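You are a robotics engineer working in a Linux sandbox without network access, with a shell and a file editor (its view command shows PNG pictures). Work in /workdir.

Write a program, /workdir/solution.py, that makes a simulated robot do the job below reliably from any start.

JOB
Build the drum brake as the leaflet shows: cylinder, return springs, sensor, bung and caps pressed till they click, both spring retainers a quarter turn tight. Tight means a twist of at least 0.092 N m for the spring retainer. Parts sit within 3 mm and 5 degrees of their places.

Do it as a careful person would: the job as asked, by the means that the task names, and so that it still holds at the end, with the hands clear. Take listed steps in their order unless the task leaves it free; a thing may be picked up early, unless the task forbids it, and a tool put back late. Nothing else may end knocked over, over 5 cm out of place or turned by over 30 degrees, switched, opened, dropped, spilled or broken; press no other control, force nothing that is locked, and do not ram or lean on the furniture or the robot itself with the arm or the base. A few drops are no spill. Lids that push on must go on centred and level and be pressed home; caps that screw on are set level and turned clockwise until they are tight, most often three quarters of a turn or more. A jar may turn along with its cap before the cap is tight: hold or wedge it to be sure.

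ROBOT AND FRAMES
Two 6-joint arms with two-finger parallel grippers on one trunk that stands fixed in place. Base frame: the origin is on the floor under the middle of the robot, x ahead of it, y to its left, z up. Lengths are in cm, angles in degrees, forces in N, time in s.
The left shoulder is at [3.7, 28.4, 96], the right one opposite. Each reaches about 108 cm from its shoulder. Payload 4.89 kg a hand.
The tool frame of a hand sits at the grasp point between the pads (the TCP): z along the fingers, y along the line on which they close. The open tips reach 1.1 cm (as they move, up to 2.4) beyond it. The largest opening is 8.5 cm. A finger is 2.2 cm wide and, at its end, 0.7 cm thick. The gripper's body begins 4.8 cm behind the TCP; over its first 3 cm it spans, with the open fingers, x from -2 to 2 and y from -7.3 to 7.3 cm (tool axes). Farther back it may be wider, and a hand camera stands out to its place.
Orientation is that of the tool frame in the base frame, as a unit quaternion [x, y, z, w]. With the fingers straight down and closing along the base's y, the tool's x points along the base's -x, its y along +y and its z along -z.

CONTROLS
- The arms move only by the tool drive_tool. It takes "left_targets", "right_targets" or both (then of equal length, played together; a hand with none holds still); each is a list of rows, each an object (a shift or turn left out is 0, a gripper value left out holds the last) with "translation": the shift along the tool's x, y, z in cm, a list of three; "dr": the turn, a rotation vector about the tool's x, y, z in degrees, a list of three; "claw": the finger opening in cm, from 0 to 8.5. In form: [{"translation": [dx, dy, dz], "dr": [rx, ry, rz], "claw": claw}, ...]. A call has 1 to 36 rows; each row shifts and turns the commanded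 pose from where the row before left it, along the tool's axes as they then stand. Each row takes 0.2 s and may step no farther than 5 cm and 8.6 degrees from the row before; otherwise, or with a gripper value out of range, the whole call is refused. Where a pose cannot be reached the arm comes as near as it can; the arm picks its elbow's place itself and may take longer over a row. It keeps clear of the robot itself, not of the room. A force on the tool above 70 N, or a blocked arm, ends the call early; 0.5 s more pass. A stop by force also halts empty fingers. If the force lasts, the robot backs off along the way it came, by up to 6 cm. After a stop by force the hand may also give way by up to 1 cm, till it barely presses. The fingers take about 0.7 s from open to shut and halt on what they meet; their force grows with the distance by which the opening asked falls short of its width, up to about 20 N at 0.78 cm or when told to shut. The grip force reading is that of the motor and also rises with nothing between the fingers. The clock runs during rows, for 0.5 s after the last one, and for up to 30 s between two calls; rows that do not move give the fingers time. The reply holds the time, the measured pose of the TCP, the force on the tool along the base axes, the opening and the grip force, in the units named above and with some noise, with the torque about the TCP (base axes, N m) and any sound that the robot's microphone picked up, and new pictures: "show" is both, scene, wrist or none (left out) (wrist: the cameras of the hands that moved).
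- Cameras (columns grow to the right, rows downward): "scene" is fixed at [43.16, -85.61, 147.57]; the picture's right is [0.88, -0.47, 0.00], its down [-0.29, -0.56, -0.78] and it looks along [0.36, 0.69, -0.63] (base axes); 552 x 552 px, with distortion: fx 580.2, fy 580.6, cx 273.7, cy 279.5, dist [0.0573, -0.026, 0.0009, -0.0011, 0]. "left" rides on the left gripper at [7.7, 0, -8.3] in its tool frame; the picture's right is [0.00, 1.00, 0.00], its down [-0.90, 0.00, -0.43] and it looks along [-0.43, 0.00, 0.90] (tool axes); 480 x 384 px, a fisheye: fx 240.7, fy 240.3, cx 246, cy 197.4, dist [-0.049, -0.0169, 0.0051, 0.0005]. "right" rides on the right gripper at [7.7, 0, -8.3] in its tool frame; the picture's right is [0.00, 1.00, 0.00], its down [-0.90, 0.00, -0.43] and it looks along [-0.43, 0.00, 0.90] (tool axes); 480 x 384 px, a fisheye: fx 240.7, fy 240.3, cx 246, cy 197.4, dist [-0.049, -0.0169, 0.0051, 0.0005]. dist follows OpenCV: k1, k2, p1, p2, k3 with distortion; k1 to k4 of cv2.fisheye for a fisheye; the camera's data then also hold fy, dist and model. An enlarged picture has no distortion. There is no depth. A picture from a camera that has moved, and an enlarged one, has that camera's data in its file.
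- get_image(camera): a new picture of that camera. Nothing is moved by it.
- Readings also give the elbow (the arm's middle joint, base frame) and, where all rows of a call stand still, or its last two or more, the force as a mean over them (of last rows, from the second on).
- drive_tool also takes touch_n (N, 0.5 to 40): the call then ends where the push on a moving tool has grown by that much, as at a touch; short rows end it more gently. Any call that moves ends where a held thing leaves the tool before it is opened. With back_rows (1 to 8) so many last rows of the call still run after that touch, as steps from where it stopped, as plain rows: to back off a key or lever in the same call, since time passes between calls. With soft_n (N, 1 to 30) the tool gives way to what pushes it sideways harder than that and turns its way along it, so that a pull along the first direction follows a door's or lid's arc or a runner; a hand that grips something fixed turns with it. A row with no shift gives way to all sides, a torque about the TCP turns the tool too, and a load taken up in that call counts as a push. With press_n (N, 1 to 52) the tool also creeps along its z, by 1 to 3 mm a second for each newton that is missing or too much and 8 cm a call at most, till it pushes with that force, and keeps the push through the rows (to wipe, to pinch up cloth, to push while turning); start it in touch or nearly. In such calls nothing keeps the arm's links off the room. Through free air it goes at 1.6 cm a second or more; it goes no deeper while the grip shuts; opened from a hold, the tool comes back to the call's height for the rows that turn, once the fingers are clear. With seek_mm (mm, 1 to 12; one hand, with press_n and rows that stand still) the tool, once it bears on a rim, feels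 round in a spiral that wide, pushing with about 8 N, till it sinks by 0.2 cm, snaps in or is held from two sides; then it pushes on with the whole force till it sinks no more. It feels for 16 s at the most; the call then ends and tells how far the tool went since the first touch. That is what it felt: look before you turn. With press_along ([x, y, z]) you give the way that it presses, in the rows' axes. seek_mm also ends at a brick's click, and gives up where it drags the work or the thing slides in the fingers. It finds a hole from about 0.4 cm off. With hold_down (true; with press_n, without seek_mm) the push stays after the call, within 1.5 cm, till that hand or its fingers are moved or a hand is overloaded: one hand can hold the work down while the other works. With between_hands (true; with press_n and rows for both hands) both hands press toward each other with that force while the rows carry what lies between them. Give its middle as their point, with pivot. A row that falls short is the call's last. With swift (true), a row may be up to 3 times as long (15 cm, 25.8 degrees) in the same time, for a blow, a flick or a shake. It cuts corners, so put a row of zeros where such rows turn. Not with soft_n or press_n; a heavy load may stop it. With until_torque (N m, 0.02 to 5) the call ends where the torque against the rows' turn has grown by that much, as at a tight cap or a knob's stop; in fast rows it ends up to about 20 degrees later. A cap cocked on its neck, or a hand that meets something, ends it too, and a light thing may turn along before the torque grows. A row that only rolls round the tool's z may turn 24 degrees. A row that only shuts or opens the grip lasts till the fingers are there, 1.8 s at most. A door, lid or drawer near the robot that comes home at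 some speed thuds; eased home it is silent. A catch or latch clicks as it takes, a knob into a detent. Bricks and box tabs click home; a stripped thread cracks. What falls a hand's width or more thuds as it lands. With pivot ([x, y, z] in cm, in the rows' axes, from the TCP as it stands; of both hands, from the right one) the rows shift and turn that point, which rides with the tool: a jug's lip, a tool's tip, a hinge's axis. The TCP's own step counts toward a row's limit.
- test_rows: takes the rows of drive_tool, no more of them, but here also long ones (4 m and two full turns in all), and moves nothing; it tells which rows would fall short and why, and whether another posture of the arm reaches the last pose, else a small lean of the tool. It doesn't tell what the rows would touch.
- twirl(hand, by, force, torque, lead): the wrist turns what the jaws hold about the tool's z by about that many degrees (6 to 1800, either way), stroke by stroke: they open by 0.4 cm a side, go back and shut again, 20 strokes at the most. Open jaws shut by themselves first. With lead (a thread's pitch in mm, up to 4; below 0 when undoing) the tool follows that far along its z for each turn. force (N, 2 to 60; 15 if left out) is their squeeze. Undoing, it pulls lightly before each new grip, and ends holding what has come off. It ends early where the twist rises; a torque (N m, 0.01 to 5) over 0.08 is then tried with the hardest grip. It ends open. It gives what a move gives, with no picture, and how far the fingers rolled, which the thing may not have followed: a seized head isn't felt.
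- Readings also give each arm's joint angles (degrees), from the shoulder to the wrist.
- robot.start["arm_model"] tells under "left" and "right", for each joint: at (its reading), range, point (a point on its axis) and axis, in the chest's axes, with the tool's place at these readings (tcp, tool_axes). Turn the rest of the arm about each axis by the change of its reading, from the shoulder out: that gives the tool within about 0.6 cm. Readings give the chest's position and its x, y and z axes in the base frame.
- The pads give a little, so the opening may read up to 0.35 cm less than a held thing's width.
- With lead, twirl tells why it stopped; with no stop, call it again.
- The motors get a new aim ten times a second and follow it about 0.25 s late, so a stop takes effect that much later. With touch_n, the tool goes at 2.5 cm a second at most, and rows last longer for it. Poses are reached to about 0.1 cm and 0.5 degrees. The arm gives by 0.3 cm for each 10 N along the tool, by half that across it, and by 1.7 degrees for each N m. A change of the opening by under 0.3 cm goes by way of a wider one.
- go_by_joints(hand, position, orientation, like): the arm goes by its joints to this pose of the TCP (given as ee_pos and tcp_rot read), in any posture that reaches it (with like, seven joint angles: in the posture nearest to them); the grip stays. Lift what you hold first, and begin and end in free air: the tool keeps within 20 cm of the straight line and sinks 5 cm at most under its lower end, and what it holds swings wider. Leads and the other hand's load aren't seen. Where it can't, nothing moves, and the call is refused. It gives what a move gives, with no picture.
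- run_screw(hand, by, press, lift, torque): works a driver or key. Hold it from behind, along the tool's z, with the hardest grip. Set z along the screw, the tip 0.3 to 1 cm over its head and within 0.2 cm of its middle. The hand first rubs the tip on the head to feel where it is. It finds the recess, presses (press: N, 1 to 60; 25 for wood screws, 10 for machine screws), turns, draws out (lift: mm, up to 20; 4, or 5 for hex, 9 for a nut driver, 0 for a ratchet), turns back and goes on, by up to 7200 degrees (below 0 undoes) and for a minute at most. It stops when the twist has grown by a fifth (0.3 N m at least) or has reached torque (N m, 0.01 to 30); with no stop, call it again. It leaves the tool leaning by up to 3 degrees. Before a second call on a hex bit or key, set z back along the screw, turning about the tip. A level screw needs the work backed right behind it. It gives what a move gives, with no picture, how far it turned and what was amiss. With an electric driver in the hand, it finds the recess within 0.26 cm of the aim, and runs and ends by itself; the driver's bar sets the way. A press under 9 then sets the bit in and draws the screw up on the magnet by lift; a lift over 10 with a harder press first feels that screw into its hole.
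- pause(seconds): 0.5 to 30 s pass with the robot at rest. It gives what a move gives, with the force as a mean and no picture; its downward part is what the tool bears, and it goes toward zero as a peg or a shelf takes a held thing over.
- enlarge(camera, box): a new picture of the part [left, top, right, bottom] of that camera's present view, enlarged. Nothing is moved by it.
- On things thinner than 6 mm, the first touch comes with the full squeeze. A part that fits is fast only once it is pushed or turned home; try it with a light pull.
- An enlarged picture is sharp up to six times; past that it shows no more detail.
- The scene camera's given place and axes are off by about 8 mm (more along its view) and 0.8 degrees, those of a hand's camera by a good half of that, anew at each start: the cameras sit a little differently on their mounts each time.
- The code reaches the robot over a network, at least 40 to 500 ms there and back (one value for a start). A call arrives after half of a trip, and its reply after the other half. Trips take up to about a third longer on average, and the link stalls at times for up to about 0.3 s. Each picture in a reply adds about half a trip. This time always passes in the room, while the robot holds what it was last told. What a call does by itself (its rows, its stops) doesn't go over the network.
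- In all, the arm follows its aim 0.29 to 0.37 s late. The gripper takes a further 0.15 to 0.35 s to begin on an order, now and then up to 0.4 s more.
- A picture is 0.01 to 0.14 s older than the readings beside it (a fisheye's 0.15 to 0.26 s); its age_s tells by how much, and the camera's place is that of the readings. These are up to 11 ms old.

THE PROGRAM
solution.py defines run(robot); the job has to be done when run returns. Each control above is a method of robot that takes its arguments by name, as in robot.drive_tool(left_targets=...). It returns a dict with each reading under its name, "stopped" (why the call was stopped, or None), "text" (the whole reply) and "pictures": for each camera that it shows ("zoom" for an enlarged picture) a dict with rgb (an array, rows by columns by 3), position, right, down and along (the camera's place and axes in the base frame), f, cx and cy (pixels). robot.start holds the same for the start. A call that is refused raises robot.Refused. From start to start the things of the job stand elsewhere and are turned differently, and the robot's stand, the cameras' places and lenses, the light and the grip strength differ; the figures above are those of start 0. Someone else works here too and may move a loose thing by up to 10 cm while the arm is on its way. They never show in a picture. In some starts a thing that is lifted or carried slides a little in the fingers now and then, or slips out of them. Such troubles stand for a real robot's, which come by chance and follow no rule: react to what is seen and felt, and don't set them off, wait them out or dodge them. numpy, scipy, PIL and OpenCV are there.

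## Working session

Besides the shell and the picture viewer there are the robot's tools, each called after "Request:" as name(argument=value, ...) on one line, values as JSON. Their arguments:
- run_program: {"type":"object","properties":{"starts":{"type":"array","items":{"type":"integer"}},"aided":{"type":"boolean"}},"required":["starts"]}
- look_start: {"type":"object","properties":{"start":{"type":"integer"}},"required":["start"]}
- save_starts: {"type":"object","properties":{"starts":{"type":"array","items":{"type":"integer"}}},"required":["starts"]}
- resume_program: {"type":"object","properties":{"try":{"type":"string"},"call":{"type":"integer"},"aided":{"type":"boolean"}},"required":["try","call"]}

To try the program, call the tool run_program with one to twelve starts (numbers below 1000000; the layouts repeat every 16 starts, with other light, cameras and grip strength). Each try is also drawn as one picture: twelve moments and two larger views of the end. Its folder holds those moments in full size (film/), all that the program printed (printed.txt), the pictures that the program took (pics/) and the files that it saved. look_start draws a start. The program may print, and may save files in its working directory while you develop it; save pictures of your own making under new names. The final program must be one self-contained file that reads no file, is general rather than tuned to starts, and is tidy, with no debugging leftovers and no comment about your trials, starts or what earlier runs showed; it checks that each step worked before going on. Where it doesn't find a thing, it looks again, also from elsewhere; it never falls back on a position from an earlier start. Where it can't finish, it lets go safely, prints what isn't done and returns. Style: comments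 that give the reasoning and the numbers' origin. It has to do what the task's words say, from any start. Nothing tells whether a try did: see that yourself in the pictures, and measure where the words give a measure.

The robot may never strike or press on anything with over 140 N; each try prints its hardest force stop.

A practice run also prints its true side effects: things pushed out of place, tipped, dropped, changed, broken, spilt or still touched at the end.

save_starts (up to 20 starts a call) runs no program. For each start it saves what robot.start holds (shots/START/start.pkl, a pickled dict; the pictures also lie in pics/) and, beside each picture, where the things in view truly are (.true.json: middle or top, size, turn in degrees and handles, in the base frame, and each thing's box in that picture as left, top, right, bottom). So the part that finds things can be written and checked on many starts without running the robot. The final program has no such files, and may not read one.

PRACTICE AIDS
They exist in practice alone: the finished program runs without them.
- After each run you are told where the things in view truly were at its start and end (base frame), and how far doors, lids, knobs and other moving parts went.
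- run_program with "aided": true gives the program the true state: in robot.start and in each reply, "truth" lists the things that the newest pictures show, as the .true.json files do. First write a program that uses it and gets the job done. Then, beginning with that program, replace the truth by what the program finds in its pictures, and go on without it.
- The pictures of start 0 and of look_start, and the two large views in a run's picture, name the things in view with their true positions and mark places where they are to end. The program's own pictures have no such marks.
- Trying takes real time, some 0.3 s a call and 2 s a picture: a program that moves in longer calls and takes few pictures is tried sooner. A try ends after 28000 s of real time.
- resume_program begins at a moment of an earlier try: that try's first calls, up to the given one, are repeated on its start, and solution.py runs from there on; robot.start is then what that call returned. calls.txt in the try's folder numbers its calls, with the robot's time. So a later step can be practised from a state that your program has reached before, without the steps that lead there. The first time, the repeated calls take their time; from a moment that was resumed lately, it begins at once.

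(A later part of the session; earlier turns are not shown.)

View /workdir/runs/049_start142/film.png

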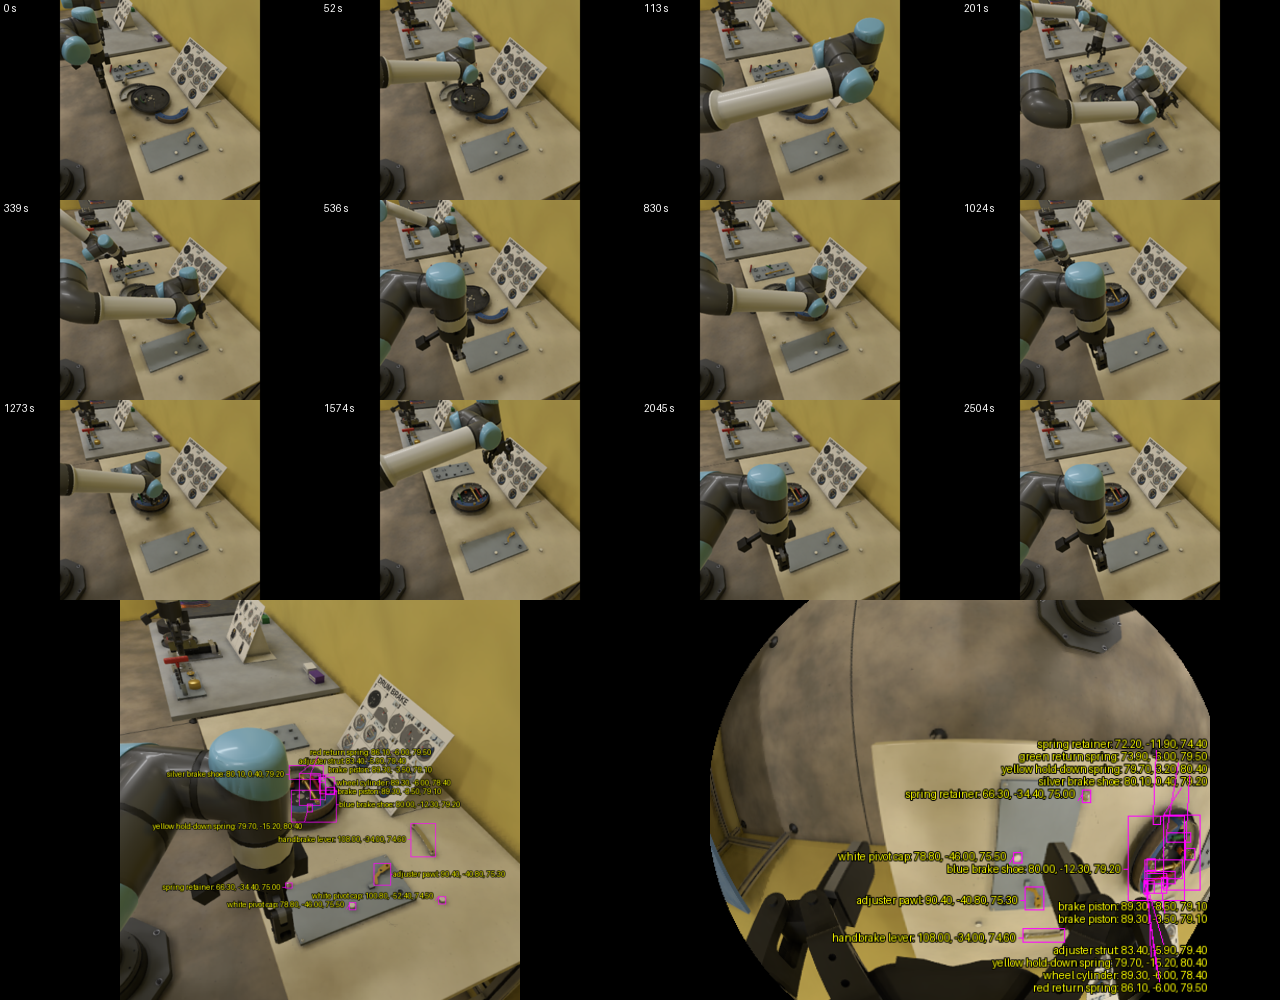

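```bash
cd /workdir && cat src/j_eyes.py src/h_bench.py src/g_search.py
```

```text
# ---------------------------------------------------------------------------- looking

SIGHTS = sight_line(*lattice(range(0, 360, 20), (25, 38, 50, 62, 75)).T)
SWEEP_SPAN = 14.5, 13


class Eyes:
    """Finds the parts with the hands' cameras: a sweep over the bench gives leads, close looks settle them."""

    def __init__(self, arms):
        self.arms = arms
        brake = locate_plate(arms)
        views, middles = self.sweep(brake, 0, Relief.level(brake.p[2] + 6))
        for arm, own in zip(arms, np.split(np.array(views), 2)):
            arm.outmost = arm.side * brake.p[1] + BENCH_HALF + 12  # farther out stand the things of the next bench
            arm.cast = np.median([chroma(view.rgb[::9, ::9]) for view in own], (0, 1, 2))
            for view in own:
                view.cast = arm.cast
        beyond = [Chart(view, at, 24) for view, at in zip(views, middles) if norm(at - brake(25 * Y)) < 35]
        leaflet = find_leaflet(beyond, brake)
        if leaflet is None:
            raise Trouble("the leaflet's stand, which the hands have to keep clear of, was not found")
        self.bench = Bench(brake, leaflet)
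        self.swept = views, middles

    def sweep(self, brake, slant, relief):
        """Views that cover the bench with a good overlap, and their middles."""
        views, middles = [], []
        for arm in self.arms:
            arm.other.park(relief)
            for ahead, aside in ((-9, 13), (19, 13), (19, 32), (19, 51), (-9, 51), (-9, 32)):
                middles.append(brake((-aside * arm.side, ahead, BENCH + 1.3)))
                views.append(overview(arm, middles[-1], slant, relief))
        return views, middles

    def viewpoints(self, part, radius, earlier):
        """(arm, tool pose) with a free view of the part from another side than before, the best first."""
        middle, bench = part.middle, self.bench
        rays = part.pose(thinned(part.body.skin, 40))[:, None] - SIGHTS[:, None, None] * np.arange(0.5, 25, 0.5)[:, None]
        under_plate = (rays[..., 2] < bench.brake.p[2] - 0.6) & (norm((rays - bench.brake.p)[..., :2]) < PLATE_RADIUS + 0.2)
        hidden = ((rays[..., 2] < bench.relief.height(rays, 0) - 0.1) & ~under_plate).any(2).mean(1)
        poor = 6 * hidden + abs(angle(SIGHTS, -Z) - 36) / 15 + 3 * part.kind.bar * abs(SIGHTS @ part.pose.R[:, 0])
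        for view in earlier:
            poor += np.maximum(60 - angle(SIGHTS, middle - view.eye.p), 0) / 8
        sight, spin = lattice(range(len(SIGHTS)), range(0, 360, 30)).T
        choices, costs = [], []
        for arm, distance, off in itertools.product(self.arms, max(17, 2.3 * radius) * np.array([1, 1.3, 1.7]), (-10, 5, 21)):
            if abs(off - 5) + np.degrees(np.arcsin(radius / distance)) < 27:  # else the fingers are in the picture
                tools = arm.aimed(middle, distance, SIGHTS[sight], spin, off)
                way = (norm(tools.p - arm.pose.p) / 30 + angle(tools.z, arm.pose.z) / 80 + (angle(tools.z, -Z) / 55) ** 4
                       + abs(arm.posture(tools)[1] - arm.posture(arm.pose)[1]) / 120)
                choices.append((arm, tools))
                costs.append(poor[sight] + distance / 7 + way + arm.strain(tools, bench.skyline))
        for i, j in zip(*cheapest(np.array(costs))):
            arm, tools = choices[i]
            if arm.headroom(tools[j], bench.skyline) > 1.5:
                yield arm, tools[j]

    def views_of(self, part, around, count=2):
        """Views of where this part is thought to be, and of so many cm around it."""
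        views, radius = [], part.body.radius + around
        while len(views) < count:
            arm, tool = first(self.viewpoints(part, radius, views), 'there is no place from which to see it')
            if norm((arm.other.pose.p - part.middle)[:2]) < radius + 18:
                arm.other.park(self.bench.skyline)
            arm.travel(tool, self.bench.skyline, rest=2)
            views.append(arm.look(outline(part.body, part.pose, around)))
        return views

    def follow(self, lead):
        """The part that a close look shows at a lead, if any. The small round ones are easily taken for each other."""
        bench, views = self.bench, self.views_of(lead, 1.8)
        kinds = [kind for kind in KINDS if kind is lead.kind or kind.round and lead.kind.round]
        rivals = bench.identify(kinds, views, [lead.middle] * 2, (1.5, 1.5), tries=6)
        rivals.append(bench.judged(lead.kind, lead.pose, views))
        top = max(part.score for part in rivals)
        best = {part.kind: part for part in sorted(rivals, key=SCORE) if part.kind is lead.kind or part.score > top - 0.15}
        part = max((bench.polished(part, views) for part in best.values()), key=SCORE)
        if sum(norm(part.middle - place) < 1 for place in bench.missed) > 2:  # perhaps it only looks like the part
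            part.score = min(part.score, SURE - 0.03)
        return part

    def peer(self, kind, offset):
        """Leads from low views under the plate's rim, on all sides but the leaflet's."""
        places = self.bench.brake.p + BENCH * Z + 10.5 * bearing(np.arange(60, 301, 40) + offset)
        views = [view for place in places for view in self.views_of(Part(HOLD_DOWN, Pose(place), 0), 4.5, count=1)]
        return self.bench.identify([kind], views, places + Z, (4.5, 4.5))

    def searches(self, kind, last):
        """Lists of leads: where it was last, round about there, from ever new sweeps over the whole bench and under the plate."""
        bench = self.bench
        if last:
            last.pose = last.pose.shifted(-max(bench.relief.gap(last.pose(last.body.skin), 0) - 0.2, 0) * Z)
            yield [last]
            arm = min(self.arms, key=lambda one: norm(one.base - last.middle))
            arm.other.park(bench.skyline)
            # it may have fallen on the bench, on the plate or on the parts there
            middles = [np.r_[last.middle[:2], bench.level + height] for height in (1.3, 4, 6.5)]
            views = [overview(arm, middles[0], slant, bench.skyline) for slant in (7 * Y, -7 * Y)]
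            yield bench.identify([kind], views * 3, np.repeat(middles, 2, 0), (13, 13))
        else:
            yield bench.identify([kind], *self.swept, SWEEP_SPAN)
        for slant, offset in ((-10 * X, 0), (9 * Y, 20), (-9 * Y, -10), (-16 * X, 10)):
            self.swept = self.sweep(bench.brake, slant, bench.skyline)
            yield bench.identify([kind], *self.swept, SWEEP_SPAN, tries=30)
            yield self.peer(kind, offset)

    def find(self, kind, last=None):
        """Find a loose part of this kind that is not yet known; last is where it was lost sight of."""
        bench, tried, seen = self.bench, [], []
        for searched, leads in enumerate(self.searches(kind, last), -bool(last)):
            for lead in sorted(leads, key=SCORE, reverse=True):
                if (lead is last or lead.score > 0.25) and not (
                        any(norm(lead.middle - other.middle) < 1.2 for other in tried)
                        or any(part.covers(lead.body, lead.pose, lead.middle + 40 * Z) for part in bench.parts)):
                    part = self.follow(lead)
                    tried += [lead] * (lead is not last)
                    seen += [part] * (part.kind is kind)
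                    if part.score > SURE:
                        bench.update(add=part)
                        if part.kind is kind:
                            return part
            # The longer nothing better turns up, the likelier it is that a doubtful find was right.
            part = max(seen, key=SCORE, default=None)
            if part and part.score > SURE - 0.015 * searched:
                bench.update(add=part)
                return part
        raise Missing(f'no {kind.name} was found')

    def take_stock(self):
        """Find all parts, the large ones first, so that the hands can keep clear of them."""
        for kind in sorted(KINDS, key=lambda one: -one.body.radius):
            with contextlib.suppress(Trouble, Missing):  # a hidden part is looked for again when its turn comes
                while len(self.bench.loose(kind)) < len(kind.seats):
                    self.find(kind)


def overview(arm, middle, slant, relief):
    """A view of 35 cm of the bench from 41 cm up; the hand leans a little, to reach farther."""
    lean = turn(Y, -15) @ frame(-arm.side * X, -Z) @ turn(Y, 8)
    up = 41 * Z + slant
    lean = swing(Z, up) @ lean
    arm.travel(arm.within_reach(Pose(middle + up - lean @ arm.mount.p, lean)), relief, claw=WIDE_OPEN, rest=2)
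    return arm.look(middle + lattice((-17.5, 17.5), (-17.5, 17.5), [0]))


def outline(body, pose, around):
    """Points that span a body and so many cm around it."""
    return ball(pose(thinned(body.skin, 200))[:, None], around).reshape(-1, 3)


# ---------------------------------------------------------------------------- what lies where

SURE = 0.52  # true parts score 0.55 to 0.9
LOOSE, RESTING = (1, 1, 0.5, 12, 12, 30), (1, 1, 0.005, 0.05, 0.05, 30)  # how far a fit may move a part
SCORE = operator.attrgetter('score')


class Part:
    def __init__(self, kind, pose, score):
        self.kind, self.body, self.pose, self.score = kind, kind.body, pose, score
        self.seated = False

    @property
    def middle(self):
        return self.pose(self.body.centre)

    def covers(self, body, pose, eye):
        """Whether, seen from the eye, most of that body lies within this loose part's outline."""
        if self.seated or norm(pose(body.centre) - self.middle) > self.body.radius + 3:
            return False
        points, eye = (self.pose.inv @ pose)(body.core[:40]), self.pose.inv(eye)
        rays = points[:, None] + np.arange(-3, 3, 0.2)[:, None] * unit(eye - points)[:, None]
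        return (self.body.distance(rays, 0.2).min(1) < 0.1).mean() > 0.5


class Bench:
    """All that is known about the things on the bench."""

    def __init__(self, brake, leaflet):
        self.brake, self.leaflet, self.parts = brake, leaflet, []
        self.missed = []  # where the part in work seemed to be, but could not be taken up
        self.level = brake.p[2] + BENCH
        self.fixed = [(PLATE, brake), (TRAYS, brake)]
        self.floor = Relief.level(self.level).plus([(TRAYS, brake), (LEAFLET, leaflet)])
        self.ground = self.floor.plus([(PLATE, brake)])
        # for travelling: a loose part that has not been found yet may lie anywhere
        self.skyline = Relief.level(self.level + 5).plus([(LEAFLET, leaflet), (BRAKE_TOP, brake)])
        self.relief = self.ground

    def update(self, add=None, remove=None):
        self.parts = [part for part in [*self.parts, add] if part not in (None, remove)]
        self.relief = self.ground.plus(self.things())
        if add and (add.pose(add.body.skin)[:, 2] > self.skyline.height(add.pose(add.body.skin), 0) + 0.5).any():
            self.skyline = self.skyline.plus([(add.body, add.pose)])

    def berth(self, kind):
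        """What the hands keep above while they carry such a part.

        A long one may swing down unnoticed. A round one only clears the brake as it stands, and the
        loose parts wherever someone may have put them; 1.2 cm of their height are within a route's margin.
        """
        if not kind.round or len(self.parts) + 1 < sum(len(one.seats) for one in KINDS):
            return self.skyline
        tallest = max([1.2] + [np.ptp(part.pose(part.body.skin)[:, 2]) for part in self.parts if not part.seated])
        return Relief(np.maximum(self.relief.maps[0], self.floor.maps[0] + round(100 * (tallest - 1.2))))

    def things(self):
        return [(part.body, part.pose) for part in self.parts]

    def hollows(self):
        return Hollows(self.floor, [(PLATE, self.brake)] + self.things())

    def loose(self, kind):
        return [part for part in self.parts if part.kind is kind and not part.seated]

    def from_edge(self, points):
        return (points[..., 0] - self.brake.p[0] - BENCH_FRONT).min(-1)

    def off_limits(self, points, eye):
        """Which points are beyond the bench's edges, or behind the leaflet as seen from the eye."""
        x, y, _ = np.moveaxis(self.brake.inv(points), -1, 0)
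        out = (y < BENCH_FRONT - 5) | (abs(x) > BENCH_HALF + 3)
        local, eye = self.leaflet.inv(points), self.leaflet.inv(eye)
        normal = LEAFLET_SLOPE @ Z
        on_face = eye + (local - eye) * (eye @ normal / ((eye - local) @ normal))[..., None]
        for spot in (local, on_face):
            out |= (abs(spot[..., 0]) < LEAFLET_HALF + 1) & (spot[..., 1] > -0.8)
        return out

    def lowered(self, kind, pose, eye, relief):
        """The pose moved along the line of sight until the part lies level on what is under it; and leaning, if it may."""
        body = kind.body
        sight = pose(body.centre) - eye
        raised = pose.shifted(sight * max((self.brake.p - pose(body.centre))[2], 0) / sight[2])
        if (norm((raised(body.core[:100]) - self.brake.p)[:, :2]) < PLATE_RADIUS).mean() < 0.85:
            relief = self.floor  # it is seen past the rim, and may lie under the plate
        for _ in range(2):
            support = np.median(relief.height(pose(body.core[:200]), 0))
            pose = pose.shifted(sight * (support - pose(body.skin)[:, 2].min()) / sight[2])
        points, balance = pose(body.core[:400]), pose(kind.balance)
        if body.radius < 3 or np.ptp(relief.height(points, 0)) < 0.3:
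            return [pose]
        # the lowest that its weight can get, by a lift and two small tilts, with no point under the ground
        lift, *slope = linprog(X, -np.c_[np.ones(len(points)), (points - balance)[:, :2]], points[:, 2] - relief.height(points, 0),
                               bounds=[(None, None), (-0.4, 0.4), (-0.4, 0.4)]).x
        if kind.bar:
            slope = pose.R[:2, 0] * (pose.R[:2, 0] @ slope)
        return [pose, pose.turned(swing(Z, Z - np.r_[slope, 0]), balance).shifted(sight * lift / sight[2])]

    def judged(self, kind, pose, views, cap=1.0, give=LOOSE, reaches=(0.6, 0.3, 0.15)):
        """The part fitted to the views, scored by its edges, its colour, and by whether it neither floats nor sinks in."""
        body = kind.body
        things = self.fixed + [(part.body, part.pose) for part in self.parts
                               if norm(part.middle - pose(body.centre)) < part.body.radius + body.radius + 5]
        fit = Fit(body, pose, views, reaches, things, (pose, np.eye(3), give), most=int(90 + 20 * body.radius))
        points = fit.pose(thinned(body.skin, 500))
        gap = min(points[:, 2].min() - self.level, *(other.distance(at.inv(points)).min() for other, at in things))
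        overlap = sum((other.distance(at.inv(fit.pose(body.core[:200])), 0.0) < -0.05).mean() for other, at in things)
        overlap += any(norm(fit.pose(body.centre) - self.brake((*at, TRAY + 0.3))) < 0.6 for at in SOCKETS)  # they look like caps
        tint = max(view.tint_match(kind, fit.pose) for view in views)
        score = ((0.7 * fit.score + 0.3 * fit.weakest) * (0.6 + 0.4 * tint) * min(1, 0.5 + fit.seen, 3 * fit.seen)
                 - 0.3 * max(abs(gap) - 0.15, 0) - overlap)
        return Part(kind, fit.pose, min(score - kind.oddness(fit.pose), cap))

    def polished(self, part, views):
        """The best fit that can be got to from this one."""
        for _ in range(3):
            part, *rivals = (self.judged(part.kind, pose, views, reaches=(0.5, 0.25, 0.12))
                             for pose in variants(part.kind, part.pose))
            best = max(rivals, key=SCORE)
            if best.score < part.score + 0.02:
                break
            part = best
        part = self.judged(part.kind, right_way_round(part.kind, part.pose, views), views, reaches=(0.15, 0.08))
        if part.kind.round:  # so simple a shape may fit by chance, but then it leaves other edges unexplained
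            part.score += 0.3 * (np.mean([view.explained(part.kind, part.pose) for view in views]) - 0.8)
        else:
            part.score += part.kind.oddness(part.pose)
        return part

    def identify(self, kinds, views, middles, span, tries=20):
        """What may be parts of these kinds, besides the known ones, within the span of the views' middles."""
        guesses = {kind: [] for kind in kinds}
        half = max(span) + 1.3 * max(kind.body.radius for kind in kinds) + 1
        for view, middle in zip(views, middles):
            chart = Chart(view, middle, half, self.fixed + self.things(), self.off_limits)
            for kind in kinds:
                matches = list(chart.guesses(kind, span))
                if matches:
                    tint = view.tint_match(kind, stacked([pose for _, pose in matches]))
                    guesses[kind] += [(score * (0.6 + 0.4 * t), pose, view) for (score, pose), t in zip(matches, tint)]
        relief, found = self.ground.plus([(part.body, part.pose) for part in self.parts if part.seated]), []
        for kind in kinds:
            tried = []
            for likeness, pose, view in sorted(guesses[kind], key=lambda guess: -guess[0]):
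                if len(tried) < tries and not any(part.covers(kind.body, pose, view.eye.p) for part in self.parts):
                    poses = self.lowered(kind, pose, view.eye.p, relief)
                    if not any(kind.alike(poses[0], other, 0.7, 25) for other in tried):
                        tried.append(poses[0])
                        middle = poses[0](kind.body.centre)
                        near = sorted((v for v in set(views) if v is view or v.shows(middle, 15)), key=lambda v: norm(v.eye.p - middle))
                        found += [self.judged(kind, pose, near[:3], likeness + 0.05, give) for pose in poses for give in (LOOSE, RESTING)]
        return found


# ---------------------------------------------------------------------------- searching pictures

class Chart:
    """The edges of a steep view, mapped on to a level and sorted by their direction, for sliding sketches over."""

    SCALE, WAYS = 12, 8  # cells to a cm, directions

    def __init__(self, view, middle, half, known=(), blank=lambda points, eye: np.zeros(points.shape[:2], bool)):
        """known are the things whose edges count for little, blank tells the points where nothing is sought."""
        self.view, self.middle, self.half = view, middle, 5 * int(half / 5 + 1)  # so that every stride fits
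        self.spreads = {}
        steps = np.arange(2 * self.half * self.SCALE) / self.SCALE - self.half
        pixels = 1 / (self.SCALE * view.pixel_size(middle))
        smooth = cv2.GaussianBlur(view.rgb, (0, 0), 0.35 * pixels)
        strips = (middle + lattice(some, steps, [0]).reshape(len(some), -1, 3) for some in np.array_split(steps, 10))
        rgb, shown, blanked = map(np.vstack, zip(*[
            (view.sample(smooth, points), view.shows(points, 3 + 2 * pixels), blank(points, view.eye.p)) for points in strips]))
        field = edge_field(rgb, shown, blur=0.8)
        size, way = norm(field), heading(field)
        clear = (shown & ~blanked) * size ** 2 / (1 + size ** 2)
        self.layers = np.array([np.uint8(255 * clear * np.maximum(np.cos(np.radians(way - 360 * k / self.WAYS)), 0) ** 1.5)
                                for k in range(self.WAYS)])
        taken = np.zeros_like(self.layers)
        for body, pose in known:
            place, direction, _ = body.visible_edges(pose.inv(view.eye.p), len(body.edges))
            ways, cells = self.locate(pose(place), direction @ pose.R.T)
            inside = ((cells >= 0) & (cells < len(steps))).all(1)
            for k in (-1, 0, 1):
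                taken[(ways[inside] + k) % self.WAYS, *cells[inside].T] = 1
        for layer, marks in zip(self.layers, taken):
            layer[cv2.dilate(marks, np.ones((5, 5), np.uint8)) > 0] = 70

    def locate(self, points, directions):
        """The layers and cells in which these bits of edge appear."""
        eye = self.view.eye.p
        here, there = (eye + (p - eye) * (self.middle[2] - eye[2]) / (p - eye)[..., 2:]
                       for p in (points, points + 0.01 * directions))
        ways = np.round(-2 * heading(there - here) * self.WAYS / 360).astype(int) % self.WAYS
        return ways, np.round(((here - self.middle)[..., :2] + self.half) * self.SCALE).astype(int)

    def spread(self, stride):
        """The layers widened to bridge the stride, and dealt out so that each stride is one step in memory."""
        if stride not in self.spreads:
            near, far = (cv2.getStructuringElement(cv2.MORPH_ELLIPSE, (n, n)) for n in (stride - 1 | 1, stride + 1 | 1))
            wide = np.array([cv2.addWeighted(cv2.dilate(a, near), 0.4, cv2.dilate(a, far), 0.6, 0) for a in self.layers])
            size = wide.shape[1] // stride
            self.spreads[stride] = wide.reshape(self.WAYS, size, stride, size, stride).transpose(0, 2, 4, 1, 3).copy()
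        return self.spreads[stride]

    def clearness(self, points, directions):
        ways, cells = self.locate(points, directions)
        whole, phase = np.divmod(np.clip(cells, 0, self.layers.shape[1] - 1).T, 3)
        return self.spread(3)[ways.T, *phase, *whole].T / 255

    def guesses(self, kind, span):
        """(likeness, pose) of the best matches within the span, in x and y, of the middle; the poses hang on the level."""
        body = kind.body
        stride = int(np.clip(1.6 + body.radius / 3, 2, 5))
        for rest in kind.rests:
            upright = kind.round and abs(rest[2, 2]) > 0.99
            count = 1 if upright else int(np.clip(np.pi * body.radius * self.SCALE / stride * 1.3, 24, 120))
            turns = np.array([turn(Z, 360 * i / count) @ rest for i in range(count)])
            # a tall thing looks different in each corner of the picture, a flat one much the same
            blocks = np.ceil(np.multiply(span, np.ptp(body.skin @ rest[2]) / (7 * stride))).astype(int)
            half = np.divide(span, blocks)
            for at in lattice(*[(2 * np.arange(n) + 1 - n) * h for n, h in zip(blocks, half)], [0]):
                for likeness, pose in self.slide(body, turns, self.middle + at, half, stride):
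                    yield likeness - kind.oddness(pose), pose

    def slide(self, body, turns, middle, half, stride):
        poses = Pose(middle - turns @ body.centre, turns)
        sights = np.round(6 * unit(self.view.eye.p - middle) @ turns).astype(int)
        place, direction = np.array([body.sketch(tuple(sight)) for sight in sights]).swapaxes(0, 1)
        ways, cells = self.locate(poses(place), direction @ turns.swapaxes(1, 2))
        steps = np.ceil(half * self.SCALE / stride).astype(int)
        whole, phase = np.divmod(cells - steps * stride, stride)
        windows = np.lib.stride_tricks.sliding_window_view(self.spread(stride), 2 * steps + 1, (3, 4))
        sums = np.array([windows[w, *p.T, *c.T].sum(0, np.uint16) for w, p, c in zip(ways, phase, whole)])
        best = sums.max(0) / (255 * ways.shape[1])
        for i, j in np.argwhere((best > 0.45) & (best == ndimage.maximum_filter(best, 9))):
            yield best[i, j], poses[sums[:, i, j].argmax()].shifted(np.r_[((i, j) - steps) * stride / self.SCALE, 0])


def find_leaflet(charts, brake):
    """The stand's pose: first the line of its lower edge, then where along it the two sides are."""
    def likeness(poses, lines):
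        points = np.vstack([stations(a, b, 0.7) for a, b in lines])
        directions = np.vstack([stations(a, b, 0.7) * 0 + unit(b - a) for a, b in lines])
        return np.concatenate([np.max([chart.clearness(some(points), directions @ some.R.swapaxes(1, 2))
                                       for chart in charts], 0).mean(1) for some in poses.batches()])

    grid = lattice([0], np.arange(13, 34, 0.15), [BENCH], np.arange(-20, 20, 0.5))
    poses = Pose(brake(grid[:, :3]), brake.R @ frame(bearing(grid[:, 3] + 90), Z))
    poses = poses[np.argsort(-likeness(poses, [(-12 * X, 12 * X)]))[:60]]
    poses = stacked([pose @ Pose(x * X) for pose in poses for x in np.arange(-16, 16, 0.2)])
    ends = -LEAFLET_HALF * X, LEAFLET_HALF * X
    scores = likeness(poses, [ends] + [(end, end + 10 * way) for end in ends for way in (Y, LEAFLET_SLOPE @ Y)])
    return poses[scores.argmax()] if scores.max() > 0.3 else None
```

```bash
cd /workdir && ls runs/049_start142/pics | sed -n '1,12p'; ls runs/049_start142/pics | tail -4; cat runs/049_start142/pics/$(ls runs/049_start142/pics | grep json | sed -n 30p); echo; cat dv; cat dev/hook.py dev/t_build.py; cat src/f_calibration.py; sed -n 1,140p src/d_vision.py
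```

```text
000_left.json
000_left.png
000_right.json
000_right.png
000_scene.json
000_scene.png
005_zoom.json
005_zoom.png
008_zoom.json
008_zoom.png
010_zoom.json
010_zoom.png
997_zoom.json
997_zoom.png
999_zoom.json
999_zoom.png
{"position": [71.24, -37.42, 116.53], "right": [0.9666, -0.0087, 0.256], "down": [-0.0846, -0.9541, 0.2874], "along": [0.2417, -0.2995, -0.923], "f": 385.4, "cx": 412.2, "cy": 414.0, "age_s": 0.244}
#!/bin/bash
cd /workdir/dev; (echo "from dv import *"; cat) > /workdir/dev/_tmp_$$.py; python /workdir/dev/_tmp_$$.py "$@"; rm -f /workdir/dev/_tmp_$$.py
import glob,os,pickle,time,builtins,sys,traceback,json
for _f in sorted(glob.glob('/workdir/src/*.py')): exec(compile(open(_f).read(),_f,'exec'))
cv2.setNumThreads(1)
np.set_printoptions(precision=2,suppress=True,linewidth=190,legacy='1.25')
def print(*a):
    with open('log.txt','a') as f: builtins.print(*[round(float(x),2) if isinstance(x,(float,np.floating)) else x for x in a],file=f)
import re as _re
START=int(_re.search(r'start(\d+)',os.getcwd())[1])
LIMIT=globals().get('LIMIT',5000);TAG=['v'];_N=[0];_look=Arm.look
def _l(self,points):
    v=_look(self,points);v.name=f'{_N[0]:03d}_{TAG[0]}_{sys._getframe(1).f_code.co_name}_{self.name}';_N[0]+=1
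    pickle.dump(dict(rgb=v.rgb,f=v.f[0],cx=v.c[0],cy=v.c[1],cast=v.cast,eye=(v.eye.p,v.eye.R),tool=(self.pose.p,self.pose.R),hands=[(float(a.opening),a.pose.p,a.pose.R) for a in (self,self.other)]),open(v.name+'.pkl','wb'))
    return v
Arm.look=_l
class Counted:
    def __init__(s,r): s.r=r;s.n=0;s.start=r.start;s.Refused=r.Refused;s.last=r.start
    def __getattr__(s,k):
        def f(**a):
            out=getattr(s.r,k)(**a);s.n+=1
            if 'time_s' in out: s.last=out
            if out.get('truth'): s.truth=out['truth']
            h=out.get('heard','');st=out.get('stopped')
            if h or st and 'as was asked' not in st: print('  ##',s.n,out.get('time_s'),h,str(st)[:110],out.get('left_gripper_width'),out.get('right_gripper_width'))
            if out.get('time_s',0)>LIMIT: raise Stop
            return out
        return f
def P2(p): return (p.p,p.R)
def plain(p): return (KINDS.index(p.kind),p.pose.p,p.pose.R,p.score,p.seated)
def unplain(t):
    p=Part(KINDS[t[0]],Pose(t[1],t[2]),t[3]);p.seated=t[4];return p
def state(eyes): return dict(mounts=[P2(a.mount) for a in eyes.arms],casts=[a.cast for a in eyes.arms],brake=P2(eyes.bench.brake),leaflet=P2(eyes.bench.leaflet),parts=[plain(p) for p in eyes.bench.parts])
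TN={'brake piston':'piston','silver brake shoe':'silver shoe','blue brake shoe':'blue shoe','adjuster strut':'strut','yellow hold-down spring':'hold-down spring','handbrake lever':'lever','adjuster pawl':'pawl','white pivot cap':'pivot cap'}
def truth(s): return json.load(open(glob.glob(f'/workdir/shots/{s%16}/pics/*scene*.true.json')[0]))['things']
log=print
_run=run
class Stop(BaseException): pass
def run(robot):
  global ROBOT
  try:
    ROBOT=robot=Counted(robot)
    if RESUME: robot.n=RESUME[1]
    _run(robot)
  except Stop: pass
  except Exception: print(traceback.format_exc())
  import resource;print('== END',robot.n,robot.last['time_s'],'cpu',time.process_time(),'MB',resource.getrusage(0).ru_maxrss//1000)
if RESUME:
    def finit(F,A):
        st=pickle.load(open(f'/workdir/runs/{RESUME[0]}/state{RESUME[1]}.pkl','rb'))
        F.arms=A;F.tight={};F.ears=A[0].ears;F.eyes=e=Eyes.__new__(Eyes);e.arms=A
        for a,m,c in zip(A,st['mounts'],st['casts']): a.mount=Pose(*m);a.cast=c
        F.bench=e.bench=Bench(Pose(*st['brake']),Pose(*st['leaflet']));e.bench.parts=[unplain(t) for t in st['parts']];e.bench.update();e.swept=[],[]
    Fitter.__init__=finit;Eyes.take_stock=lambda s:None
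_fit=Fitter.fit
def fit(F,kind,seat):
    if any(p.seated and p.kind is kind and norm(p.middle-seat(kind.body.centre))<1 for p in F.bench.parts): return
    TAG[0]=kind.name.replace(' ','')[:7]
    pickle.dump(state(F.eyes),open(f'state{ROBOT.n}.pkl','wb'));print('==',kind.name,ROBOT.n,ROBOT.last.get('time_s'),'pic',_N[0])
    if kind.name==STOP: raise Stop
    _fit(F,kind,seat)
Fitter.fit=fit
_att=Fitter.attempt
def att(F,plan,**k):
    try: return _att(F,plan,**k)
    except Trouble as t: print('!! TROUBLE',ROBOT.n,ROBOT.last['time_s'],'pic',_N[0],[f.name for f in traceback.extract_tb(t.__traceback__)[2:]],[a.pose.p for a in F.arms],'truly',truly(plan.kind));raise
Fitter.attempt=att
_follow=Eyes.follow
def follow(self,lead):
    p=_follow(self,lead);print('  follow',_N[0]-2,lead.kind.name[:8],lead.score,'->',p.kind.name[:8],p.score,p.middle,p.pose.z[2]);return p
Eyes.follow=follow
_sw=Eyes.sweep
def sw(self,*a): print('  sweep',_N[0]);return _sw(self,*a)
Eyes.sweep=sw
_init=Arm.__init__
def init(self,robot,name,ears):
    if RESUME:
        last=robot.start;robot.start=pickle.load(open(f'/workdir/dev/start{START}.pkl','rb'));_init(self,robot,name,ears);robot.start=last
        if 'time_s' not in robot.last: robot.pause(seconds=.5)
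        self.read(robot.last)
    else:
        pickle.dump(dict(robot.start),open(f'/workdir/dev/start{START}.pkl','wb'));_init(self,robot,name,ears)
Arm.__init__=init

def truly(kind):
    if not ROBOT.start.get('truth'): return ''
    t=ROBOT.get_image(camera='scene').get('truth');t=t['things'] if isinstance(t,dict) else t
    return [x['centre'] for x in t if TN.get(x['name'],x['name'])==kind.name]
_r0=_run
def _run(robot):
    _r0(robot)
    if robot.start.get('truth'):
        t=robot.get_image(camera='scene').get('truth');t=t['things'] if isinstance(t,dict) else t
        print('   tilts',[(x['name'][-8:],x['tilt']) for x in t if x['tilt'] not in(0,90)])


# ---------------------------------------------------------------------------- calibration

WORK_HEIGHT = 77  # about that of a plate on a bench; it only aims the first look


def find_hub(view, near, span):
    """Where, on the level of this point and within the span of it, the view shows the bright hub and its washers."""
    scale, half = 10, 4
    pattern = np.zeros((2 * half * scale + 1,) * 2, np.float32)
    for x, y, radius in [(0, 0, 1.2), *lattice((-1.7, 1.7), (-1.7, 1.7), [0.53])]:
        cv2.circle(pattern, (round((half + x) * scale), round((half + y) * scale)), round(radius * scale), 1, -1)
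    steps = np.arange(-(span + half) * scale, (span + half) * scale + 1) / scale
    points = near + lattice(steps, steps, [0]).reshape(len(steps), -1, 3)
    grey = np.log(view.sample(view.rgb, points).mean(2, dtype=np.float32) + 30)
    likeness = cv2.matchTemplate(grey, pattern, cv2.TM_CCOEFF_NORMED)
    likeness *= view.shows(points)[half * scale:-half * scale, half * scale:-half * scale]
    i, j = np.unravel_index(likeness.argmax(), likeness.shape)
    return points[i + half * scale, j + half * scale] if likeness.max() > 0.45 else None


def nudged(pose, by):
    return pose @ Pose(by[:3], from_rotvec(by[3:]))


def calibrate(arms, brake, fits, height=None):
    """The cameras' poses on their hands and the plate's pose that agree with fits of the plate in views from both."""
    def poses(x):
        rise = x[14] if height is None else height - brake.p[2]
        return ({arm: nudged(arm.mount, own) for arm, own in zip(arms, x[:12].reshape(2, 6))},
                nudged(brake, np.r_[x[12:14], rise, 0, 0, x[15]]))

    def misfits(x):
        mounts, plate = poses(x)
        return np.concatenate([0.05 * x[:12]] + [fit.misfit(view.eye @ (view.tool @ mounts[arm]).inv @ plate)
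                                                 for arm, view, fit in fits])

    return poses(least_squares(misfits, np.zeros(16), loss='soft_l1', f_scale=0.2).x)


def sight_plate(arms):
    """The plate's pose, roughly: looked for from well above the bench, straight ahead and then to either side."""
    sky = Relief.level(WORK_HEIGHT + 15)
    for arm in arms:
        arm.park(sky)
    for aside, arm in itertools.product((0, 20), arms):
        middle = np.array([82, aside * arm.side, WORK_HEIGHT])
        arm.travel(Pose(middle + (-12, 10 * arm.side, 31), turn(Y, 170)), sky, rest=2)
        hub = find_hub(arm.look(middle + lattice((-13, 13), (-18, 18), [0])), middle, 16)
        if hub is not None:
            return Pose(hub, turn(Z, -90))
    raise Trouble('the backing plate was not found')


def locate_plate(arms):
    """The plate's pose. It also serves as the target by which the cameras are calibrated, to a tenth of their given error."""
    brake, fits = sight_plate(arms), []
    sky = Relief.level(brake.p[2] + 6)
    for arm in arms:
        # distance, azimuth, elevation, spin and off: from all round, and in all parts of the picture
        for distance, azimuth, elevation, spin, off in (
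                (30, -20, 60, -20, 5), (23, -20, 50, -20, 40), (30, -70, 50, -70, 15), (21, -80, 60, -90, 30),
                (30, 0, 72, 60, 0), (23, 35, 50, 35, 35), (19, 10, 70, 40, -10)):
            sight = sight_line(azimuth * arm.side, elevation)
            arm.travel(arm.aimed(brake.p, distance, sight, 90 + spin * arm.side, off), sky, rest=2)
            view = arm.look(ball(brake.p, 12.8 if distance > 25 else 7))
            hub = find_hub(view, brake.p, 4)
            if hub is not None:
                fit = Fit(PLATE, Pose(hub, brake.R), [view], (0.9, 0.4, 0.15, 0.08), most=900)
                fits += [(arm, view, fit)] * int(fit.score > 0.4)
        if sum(seer is arm for seer, _, _ in fits) < 5:
            raise Trouble('the backing plate was not seen well enough')
    brake = calibrate(arms, brake, fits)[1]
    # Views from above can hardly tell a higher plate from a longer hand; a touch on the hub can.
    on_hub = Pose(brake.p + (HUB_TOP + tip_reach(0)) * Z, DOWN)
    arm = min(arms, key=lambda one: one.posture(on_hub)[0])
    arm.travel(on_hub.shifted(Z), sky, claw=0)
    if not arm.move(on_hub.shifted(-Z), pace=0.1, touch_n=2.5)['stopped']:
        raise Trouble('the hub was not felt where it was seen')
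    arm.press(-Z, 4, rows=5)
    mounts, brake = calibrate(arms, brake, fits, arm.pose.p[2] - HUB_TOP - tip_reach(0))
    arm.move(on_hub.shifted(10 * Z))
    for arm in arms:
        arm.mount = mounts[arm]
    return brake


# ---------------------------------------------------------------------------- pictures

class View:
    """A picture with the pose of its camera."""

    def __init__(self, picture, eye):
        self.rgb, self.eye = picture.get('rgb'), eye
        self.f = np.array([picture['f'], picture.get('fy', picture['f'])])
        self.c = np.array([picture['cx'], picture['cy']])
        self.fisheye = picture['dist'] if picture.get('model') == 'fisheye' else None
        self.tool = None   # the pose of the hand that took it
        self.cast = None   # the chroma of the bench's beige as this camera shows it
        self.screens = []  # (body, pose) of the hands, which may stand in the line of sight

    def project(self, points):
        local = (np.asarray(points) - self.eye.p) @ self.eye.R
        if self.fisheye is None:
            return local[..., :2] / np.maximum(local[..., 2:], 0.1) * self.f + self.c
        off = np.maximum(norm(local[..., :2]), 1e-9)
        theta = np.arctan2(off, local[..., 2])
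        bent = theta * np.polyval([*self.fisheye[::-1], 1], theta ** 2)
        return local[..., :2] * (bent / off)[..., None] * self.f + self.c

    def ray(self, pixels):
        flat = (np.asarray(pixels) - self.c) / self.f
        return unit(np.concatenate([flat, np.ones_like(flat[..., :1])], -1) @ self.eye.R.T)

    def on_level(self, pixels, height):
        ray = self.ray(pixels)
        return self.eye.p + ray * (height - self.eye.p[2]) / ray[..., 2:]

    def shows(self, points, border=3):
        pixels = self.project(points)
        return ((pixels > border) & (pixels < np.array(self.rgb.shape[1::-1]) - 1 - border)).all(-1)

    def pixel_size(self, point):
        return (point - self.eye.p) @ self.eye.R[:, 2] / self.f[0]

    def sample(self, image, points):
        """Values of an image of this view at a two-dimensional array of points."""
        return cv2.remap(image, self.project(points).astype(np.float32), None, cv2.INTER_LINEAR)

    def field(self):
        return edge_field(self.rgb)

    def tints(self):
        """For each pixel, the place of its colour in TINTS. The bounds lie halfway between the parts' colours."""
        rgb = cv2.GaussianBlur(self.rgb, (0, 0), 0.8)
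        red, yellow = np.moveaxis(chroma(rgb) - self.cast, -1, 0)
        glaring = rgb[..., 0] > 235
        return np.select([red - yellow > 0.5, red > 0.33, (red < -0.3) & (yellow > 0), red + yellow < -0.38,
                          yellow > 0.29 - 0.25 * glaring, rgb.max(2) < 0.42 * np.percentile(rgb[::9, ::9], 80)],
                         range(1, len(TINTS))).astype(np.uint8)

    def tint_match(self, kind, pose):
        """From 0 to 1, how well the colours within the outline suit this kind; for a stack of poses too."""
        pixels = self.project(pose(kind.body.core[:60])).round().astype(int)
        seen = self.tints[np.clip(pixels[..., 1], 0, len(self.tints) - 1), np.clip(pixels[..., 0], 0, len(self.tints) - 1)]
        plain = (seen == 0) | (seen >= TINTS.index('yellow'))  # bare steel mirrors a yellow wall or a dark hand
        own = seen == TINTS.index(kind.tint) if kind.tint else plain
        return np.minimum(own.mean(-1) / (0.2 if kind.round and kind.tint else 0.6), 1) * (own | plain).mean(-1)

    def explained(self, kind, pose):
        """The share of the picture's edges within a part's outline that its shape, or its coil, accounts for."""
        body = kind.body
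        pixel = self.pixel_size(pose(body.centre))
        inside, edges = (self.project(pose(p)).round().astype(int)
                         for p in (body.core, body.visible_edges(pose.inv(self.eye.p), 1000)[0]))
        low, high = np.clip([edges.min(0), edges.max(0) + 1], 0, len(self.rgb))
        if (high - low).min() < 5:
            return 1.0

        def within(pixels, length):
            blank = np.ones((high - low)[::-1], np.uint8)
            blank[tuple((pixels[((pixels >= low) & (pixels < high)).all(1)] - low).T[::-1])] = 0
            return cv2.distanceTransform(blank, cv2.DIST_L2, 3) < length

        window = np.s_[low[1]:high[1], low[0]:high[0]]
        strength = np.clip(norm(self.field[window]) - 1.5, 0, 4) * within(inside, 0.1 / pixel)
        known = within(edges, max(0.09 / pixel, 1.6))
        if kind.tint:
            known |= within(np.argwhere(self.tints[window].T == TINTS.index(kind.tint)) + low, max(0.09 / pixel, 1.6))
        faint = 1.5 / pixel
        return (strength[known].sum() + faint) / (strength.sum() + faint)


TINTS = [None, 'red', 'orange', 'green', 'blue', 'yellow', 'black']


def chroma(rgb):
    """Red over green and green over blue, as logarithms."""
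    return -np.diff(np.log(rgb + np.float32(10)))


def edge_field(rgb, shown=..., blur=1.1):
    """Colour edges as vectors at twice the gradient's angle; a length of 1 is a just clear edge.

    The logarithm makes the contrast independent of the exposure. Most of any picture is plain,
    so the median gradient tells its grain.
    """
    image = cv2.GaussianBlur(np.log(rgb.astype(np.float32) + 30), (0, 0), blur)
    gx, gy = cv2.Scharr(image, -1, 1, 0, scale=1 / 32), cv2.Scharr(image, -1, 0, 1, scale=1 / 32)
    third = np.full((1, 3), 1 / 3, np.float32)
    a, b = cv2.transform(gx * gx - gy * gy, third), cv2.transform(2 * gx * gy, third)
    slope = np.sqrt(cv2.magnitude(a, b)) + 1e-9
    clear = max(0.008, 4 * float(np.median(slope[shown][::7])))
    return cv2.merge([a, b]) / (slope * clear)[..., None]


def variants(kind, pose):
    """Poses that a fit would not find its way to from this one: slid, rolled, tipped, or turned end for end."""
    tipped = [turn(way, degrees) for degrees in (20, 45) for way in bearing(np.arange(0, 360, 60) + degrees)]
    if kind.bar:
        return ([pose @ Pose(R=turn(X, roll)) for roll in range(0, 360, 20)] + [pose @ Pose(R=turn(Z, 180))]
                + [pose @ Pose(along * X) for along in (-1.2, -0.6, 0.6, 1.2)])
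    if kind in SHOES:
        return [pose @ Pose(R=turn(Z, degrees)) for degrees in (0, -4, 4, -8, 8, -12, 12, -16, 16)]
    if kind.round:
        tipped += [turn(X, 180) @ R for R in [np.eye(3), *tipped[6:]]]
    else:
        tipped = [turn(kind.grips[0].b - kind.grips[0].a, roll) for roll in (-45, -20, 20, 45)] + tipped[:6]
    return [pose] + [pose @ Pose().turned(R, kind.body.centre) for R in tipped]


class Probes:
    """Short search lines across a body's edges in one view, with the picture edges they cross."""

    def __init__(self, body, pose, view, reach, screens, most):
        eye = view.eye.p
        place, direction, weight = body.visible_edges(pose.inv(eye), most)
        points, direction = pose(place), direction @ pose.R.T
        across = np.cross(direction, unit(points - eye))
        self.wanted = weight @ norm(across)
        keep = view.shows(points) & (norm(across) > 0.25)
        for other, where in [*screens, *view.screens]:
            keep[keep] = ~other.hides(where.inv(points[keep]), where.inv(eye), 9)
```

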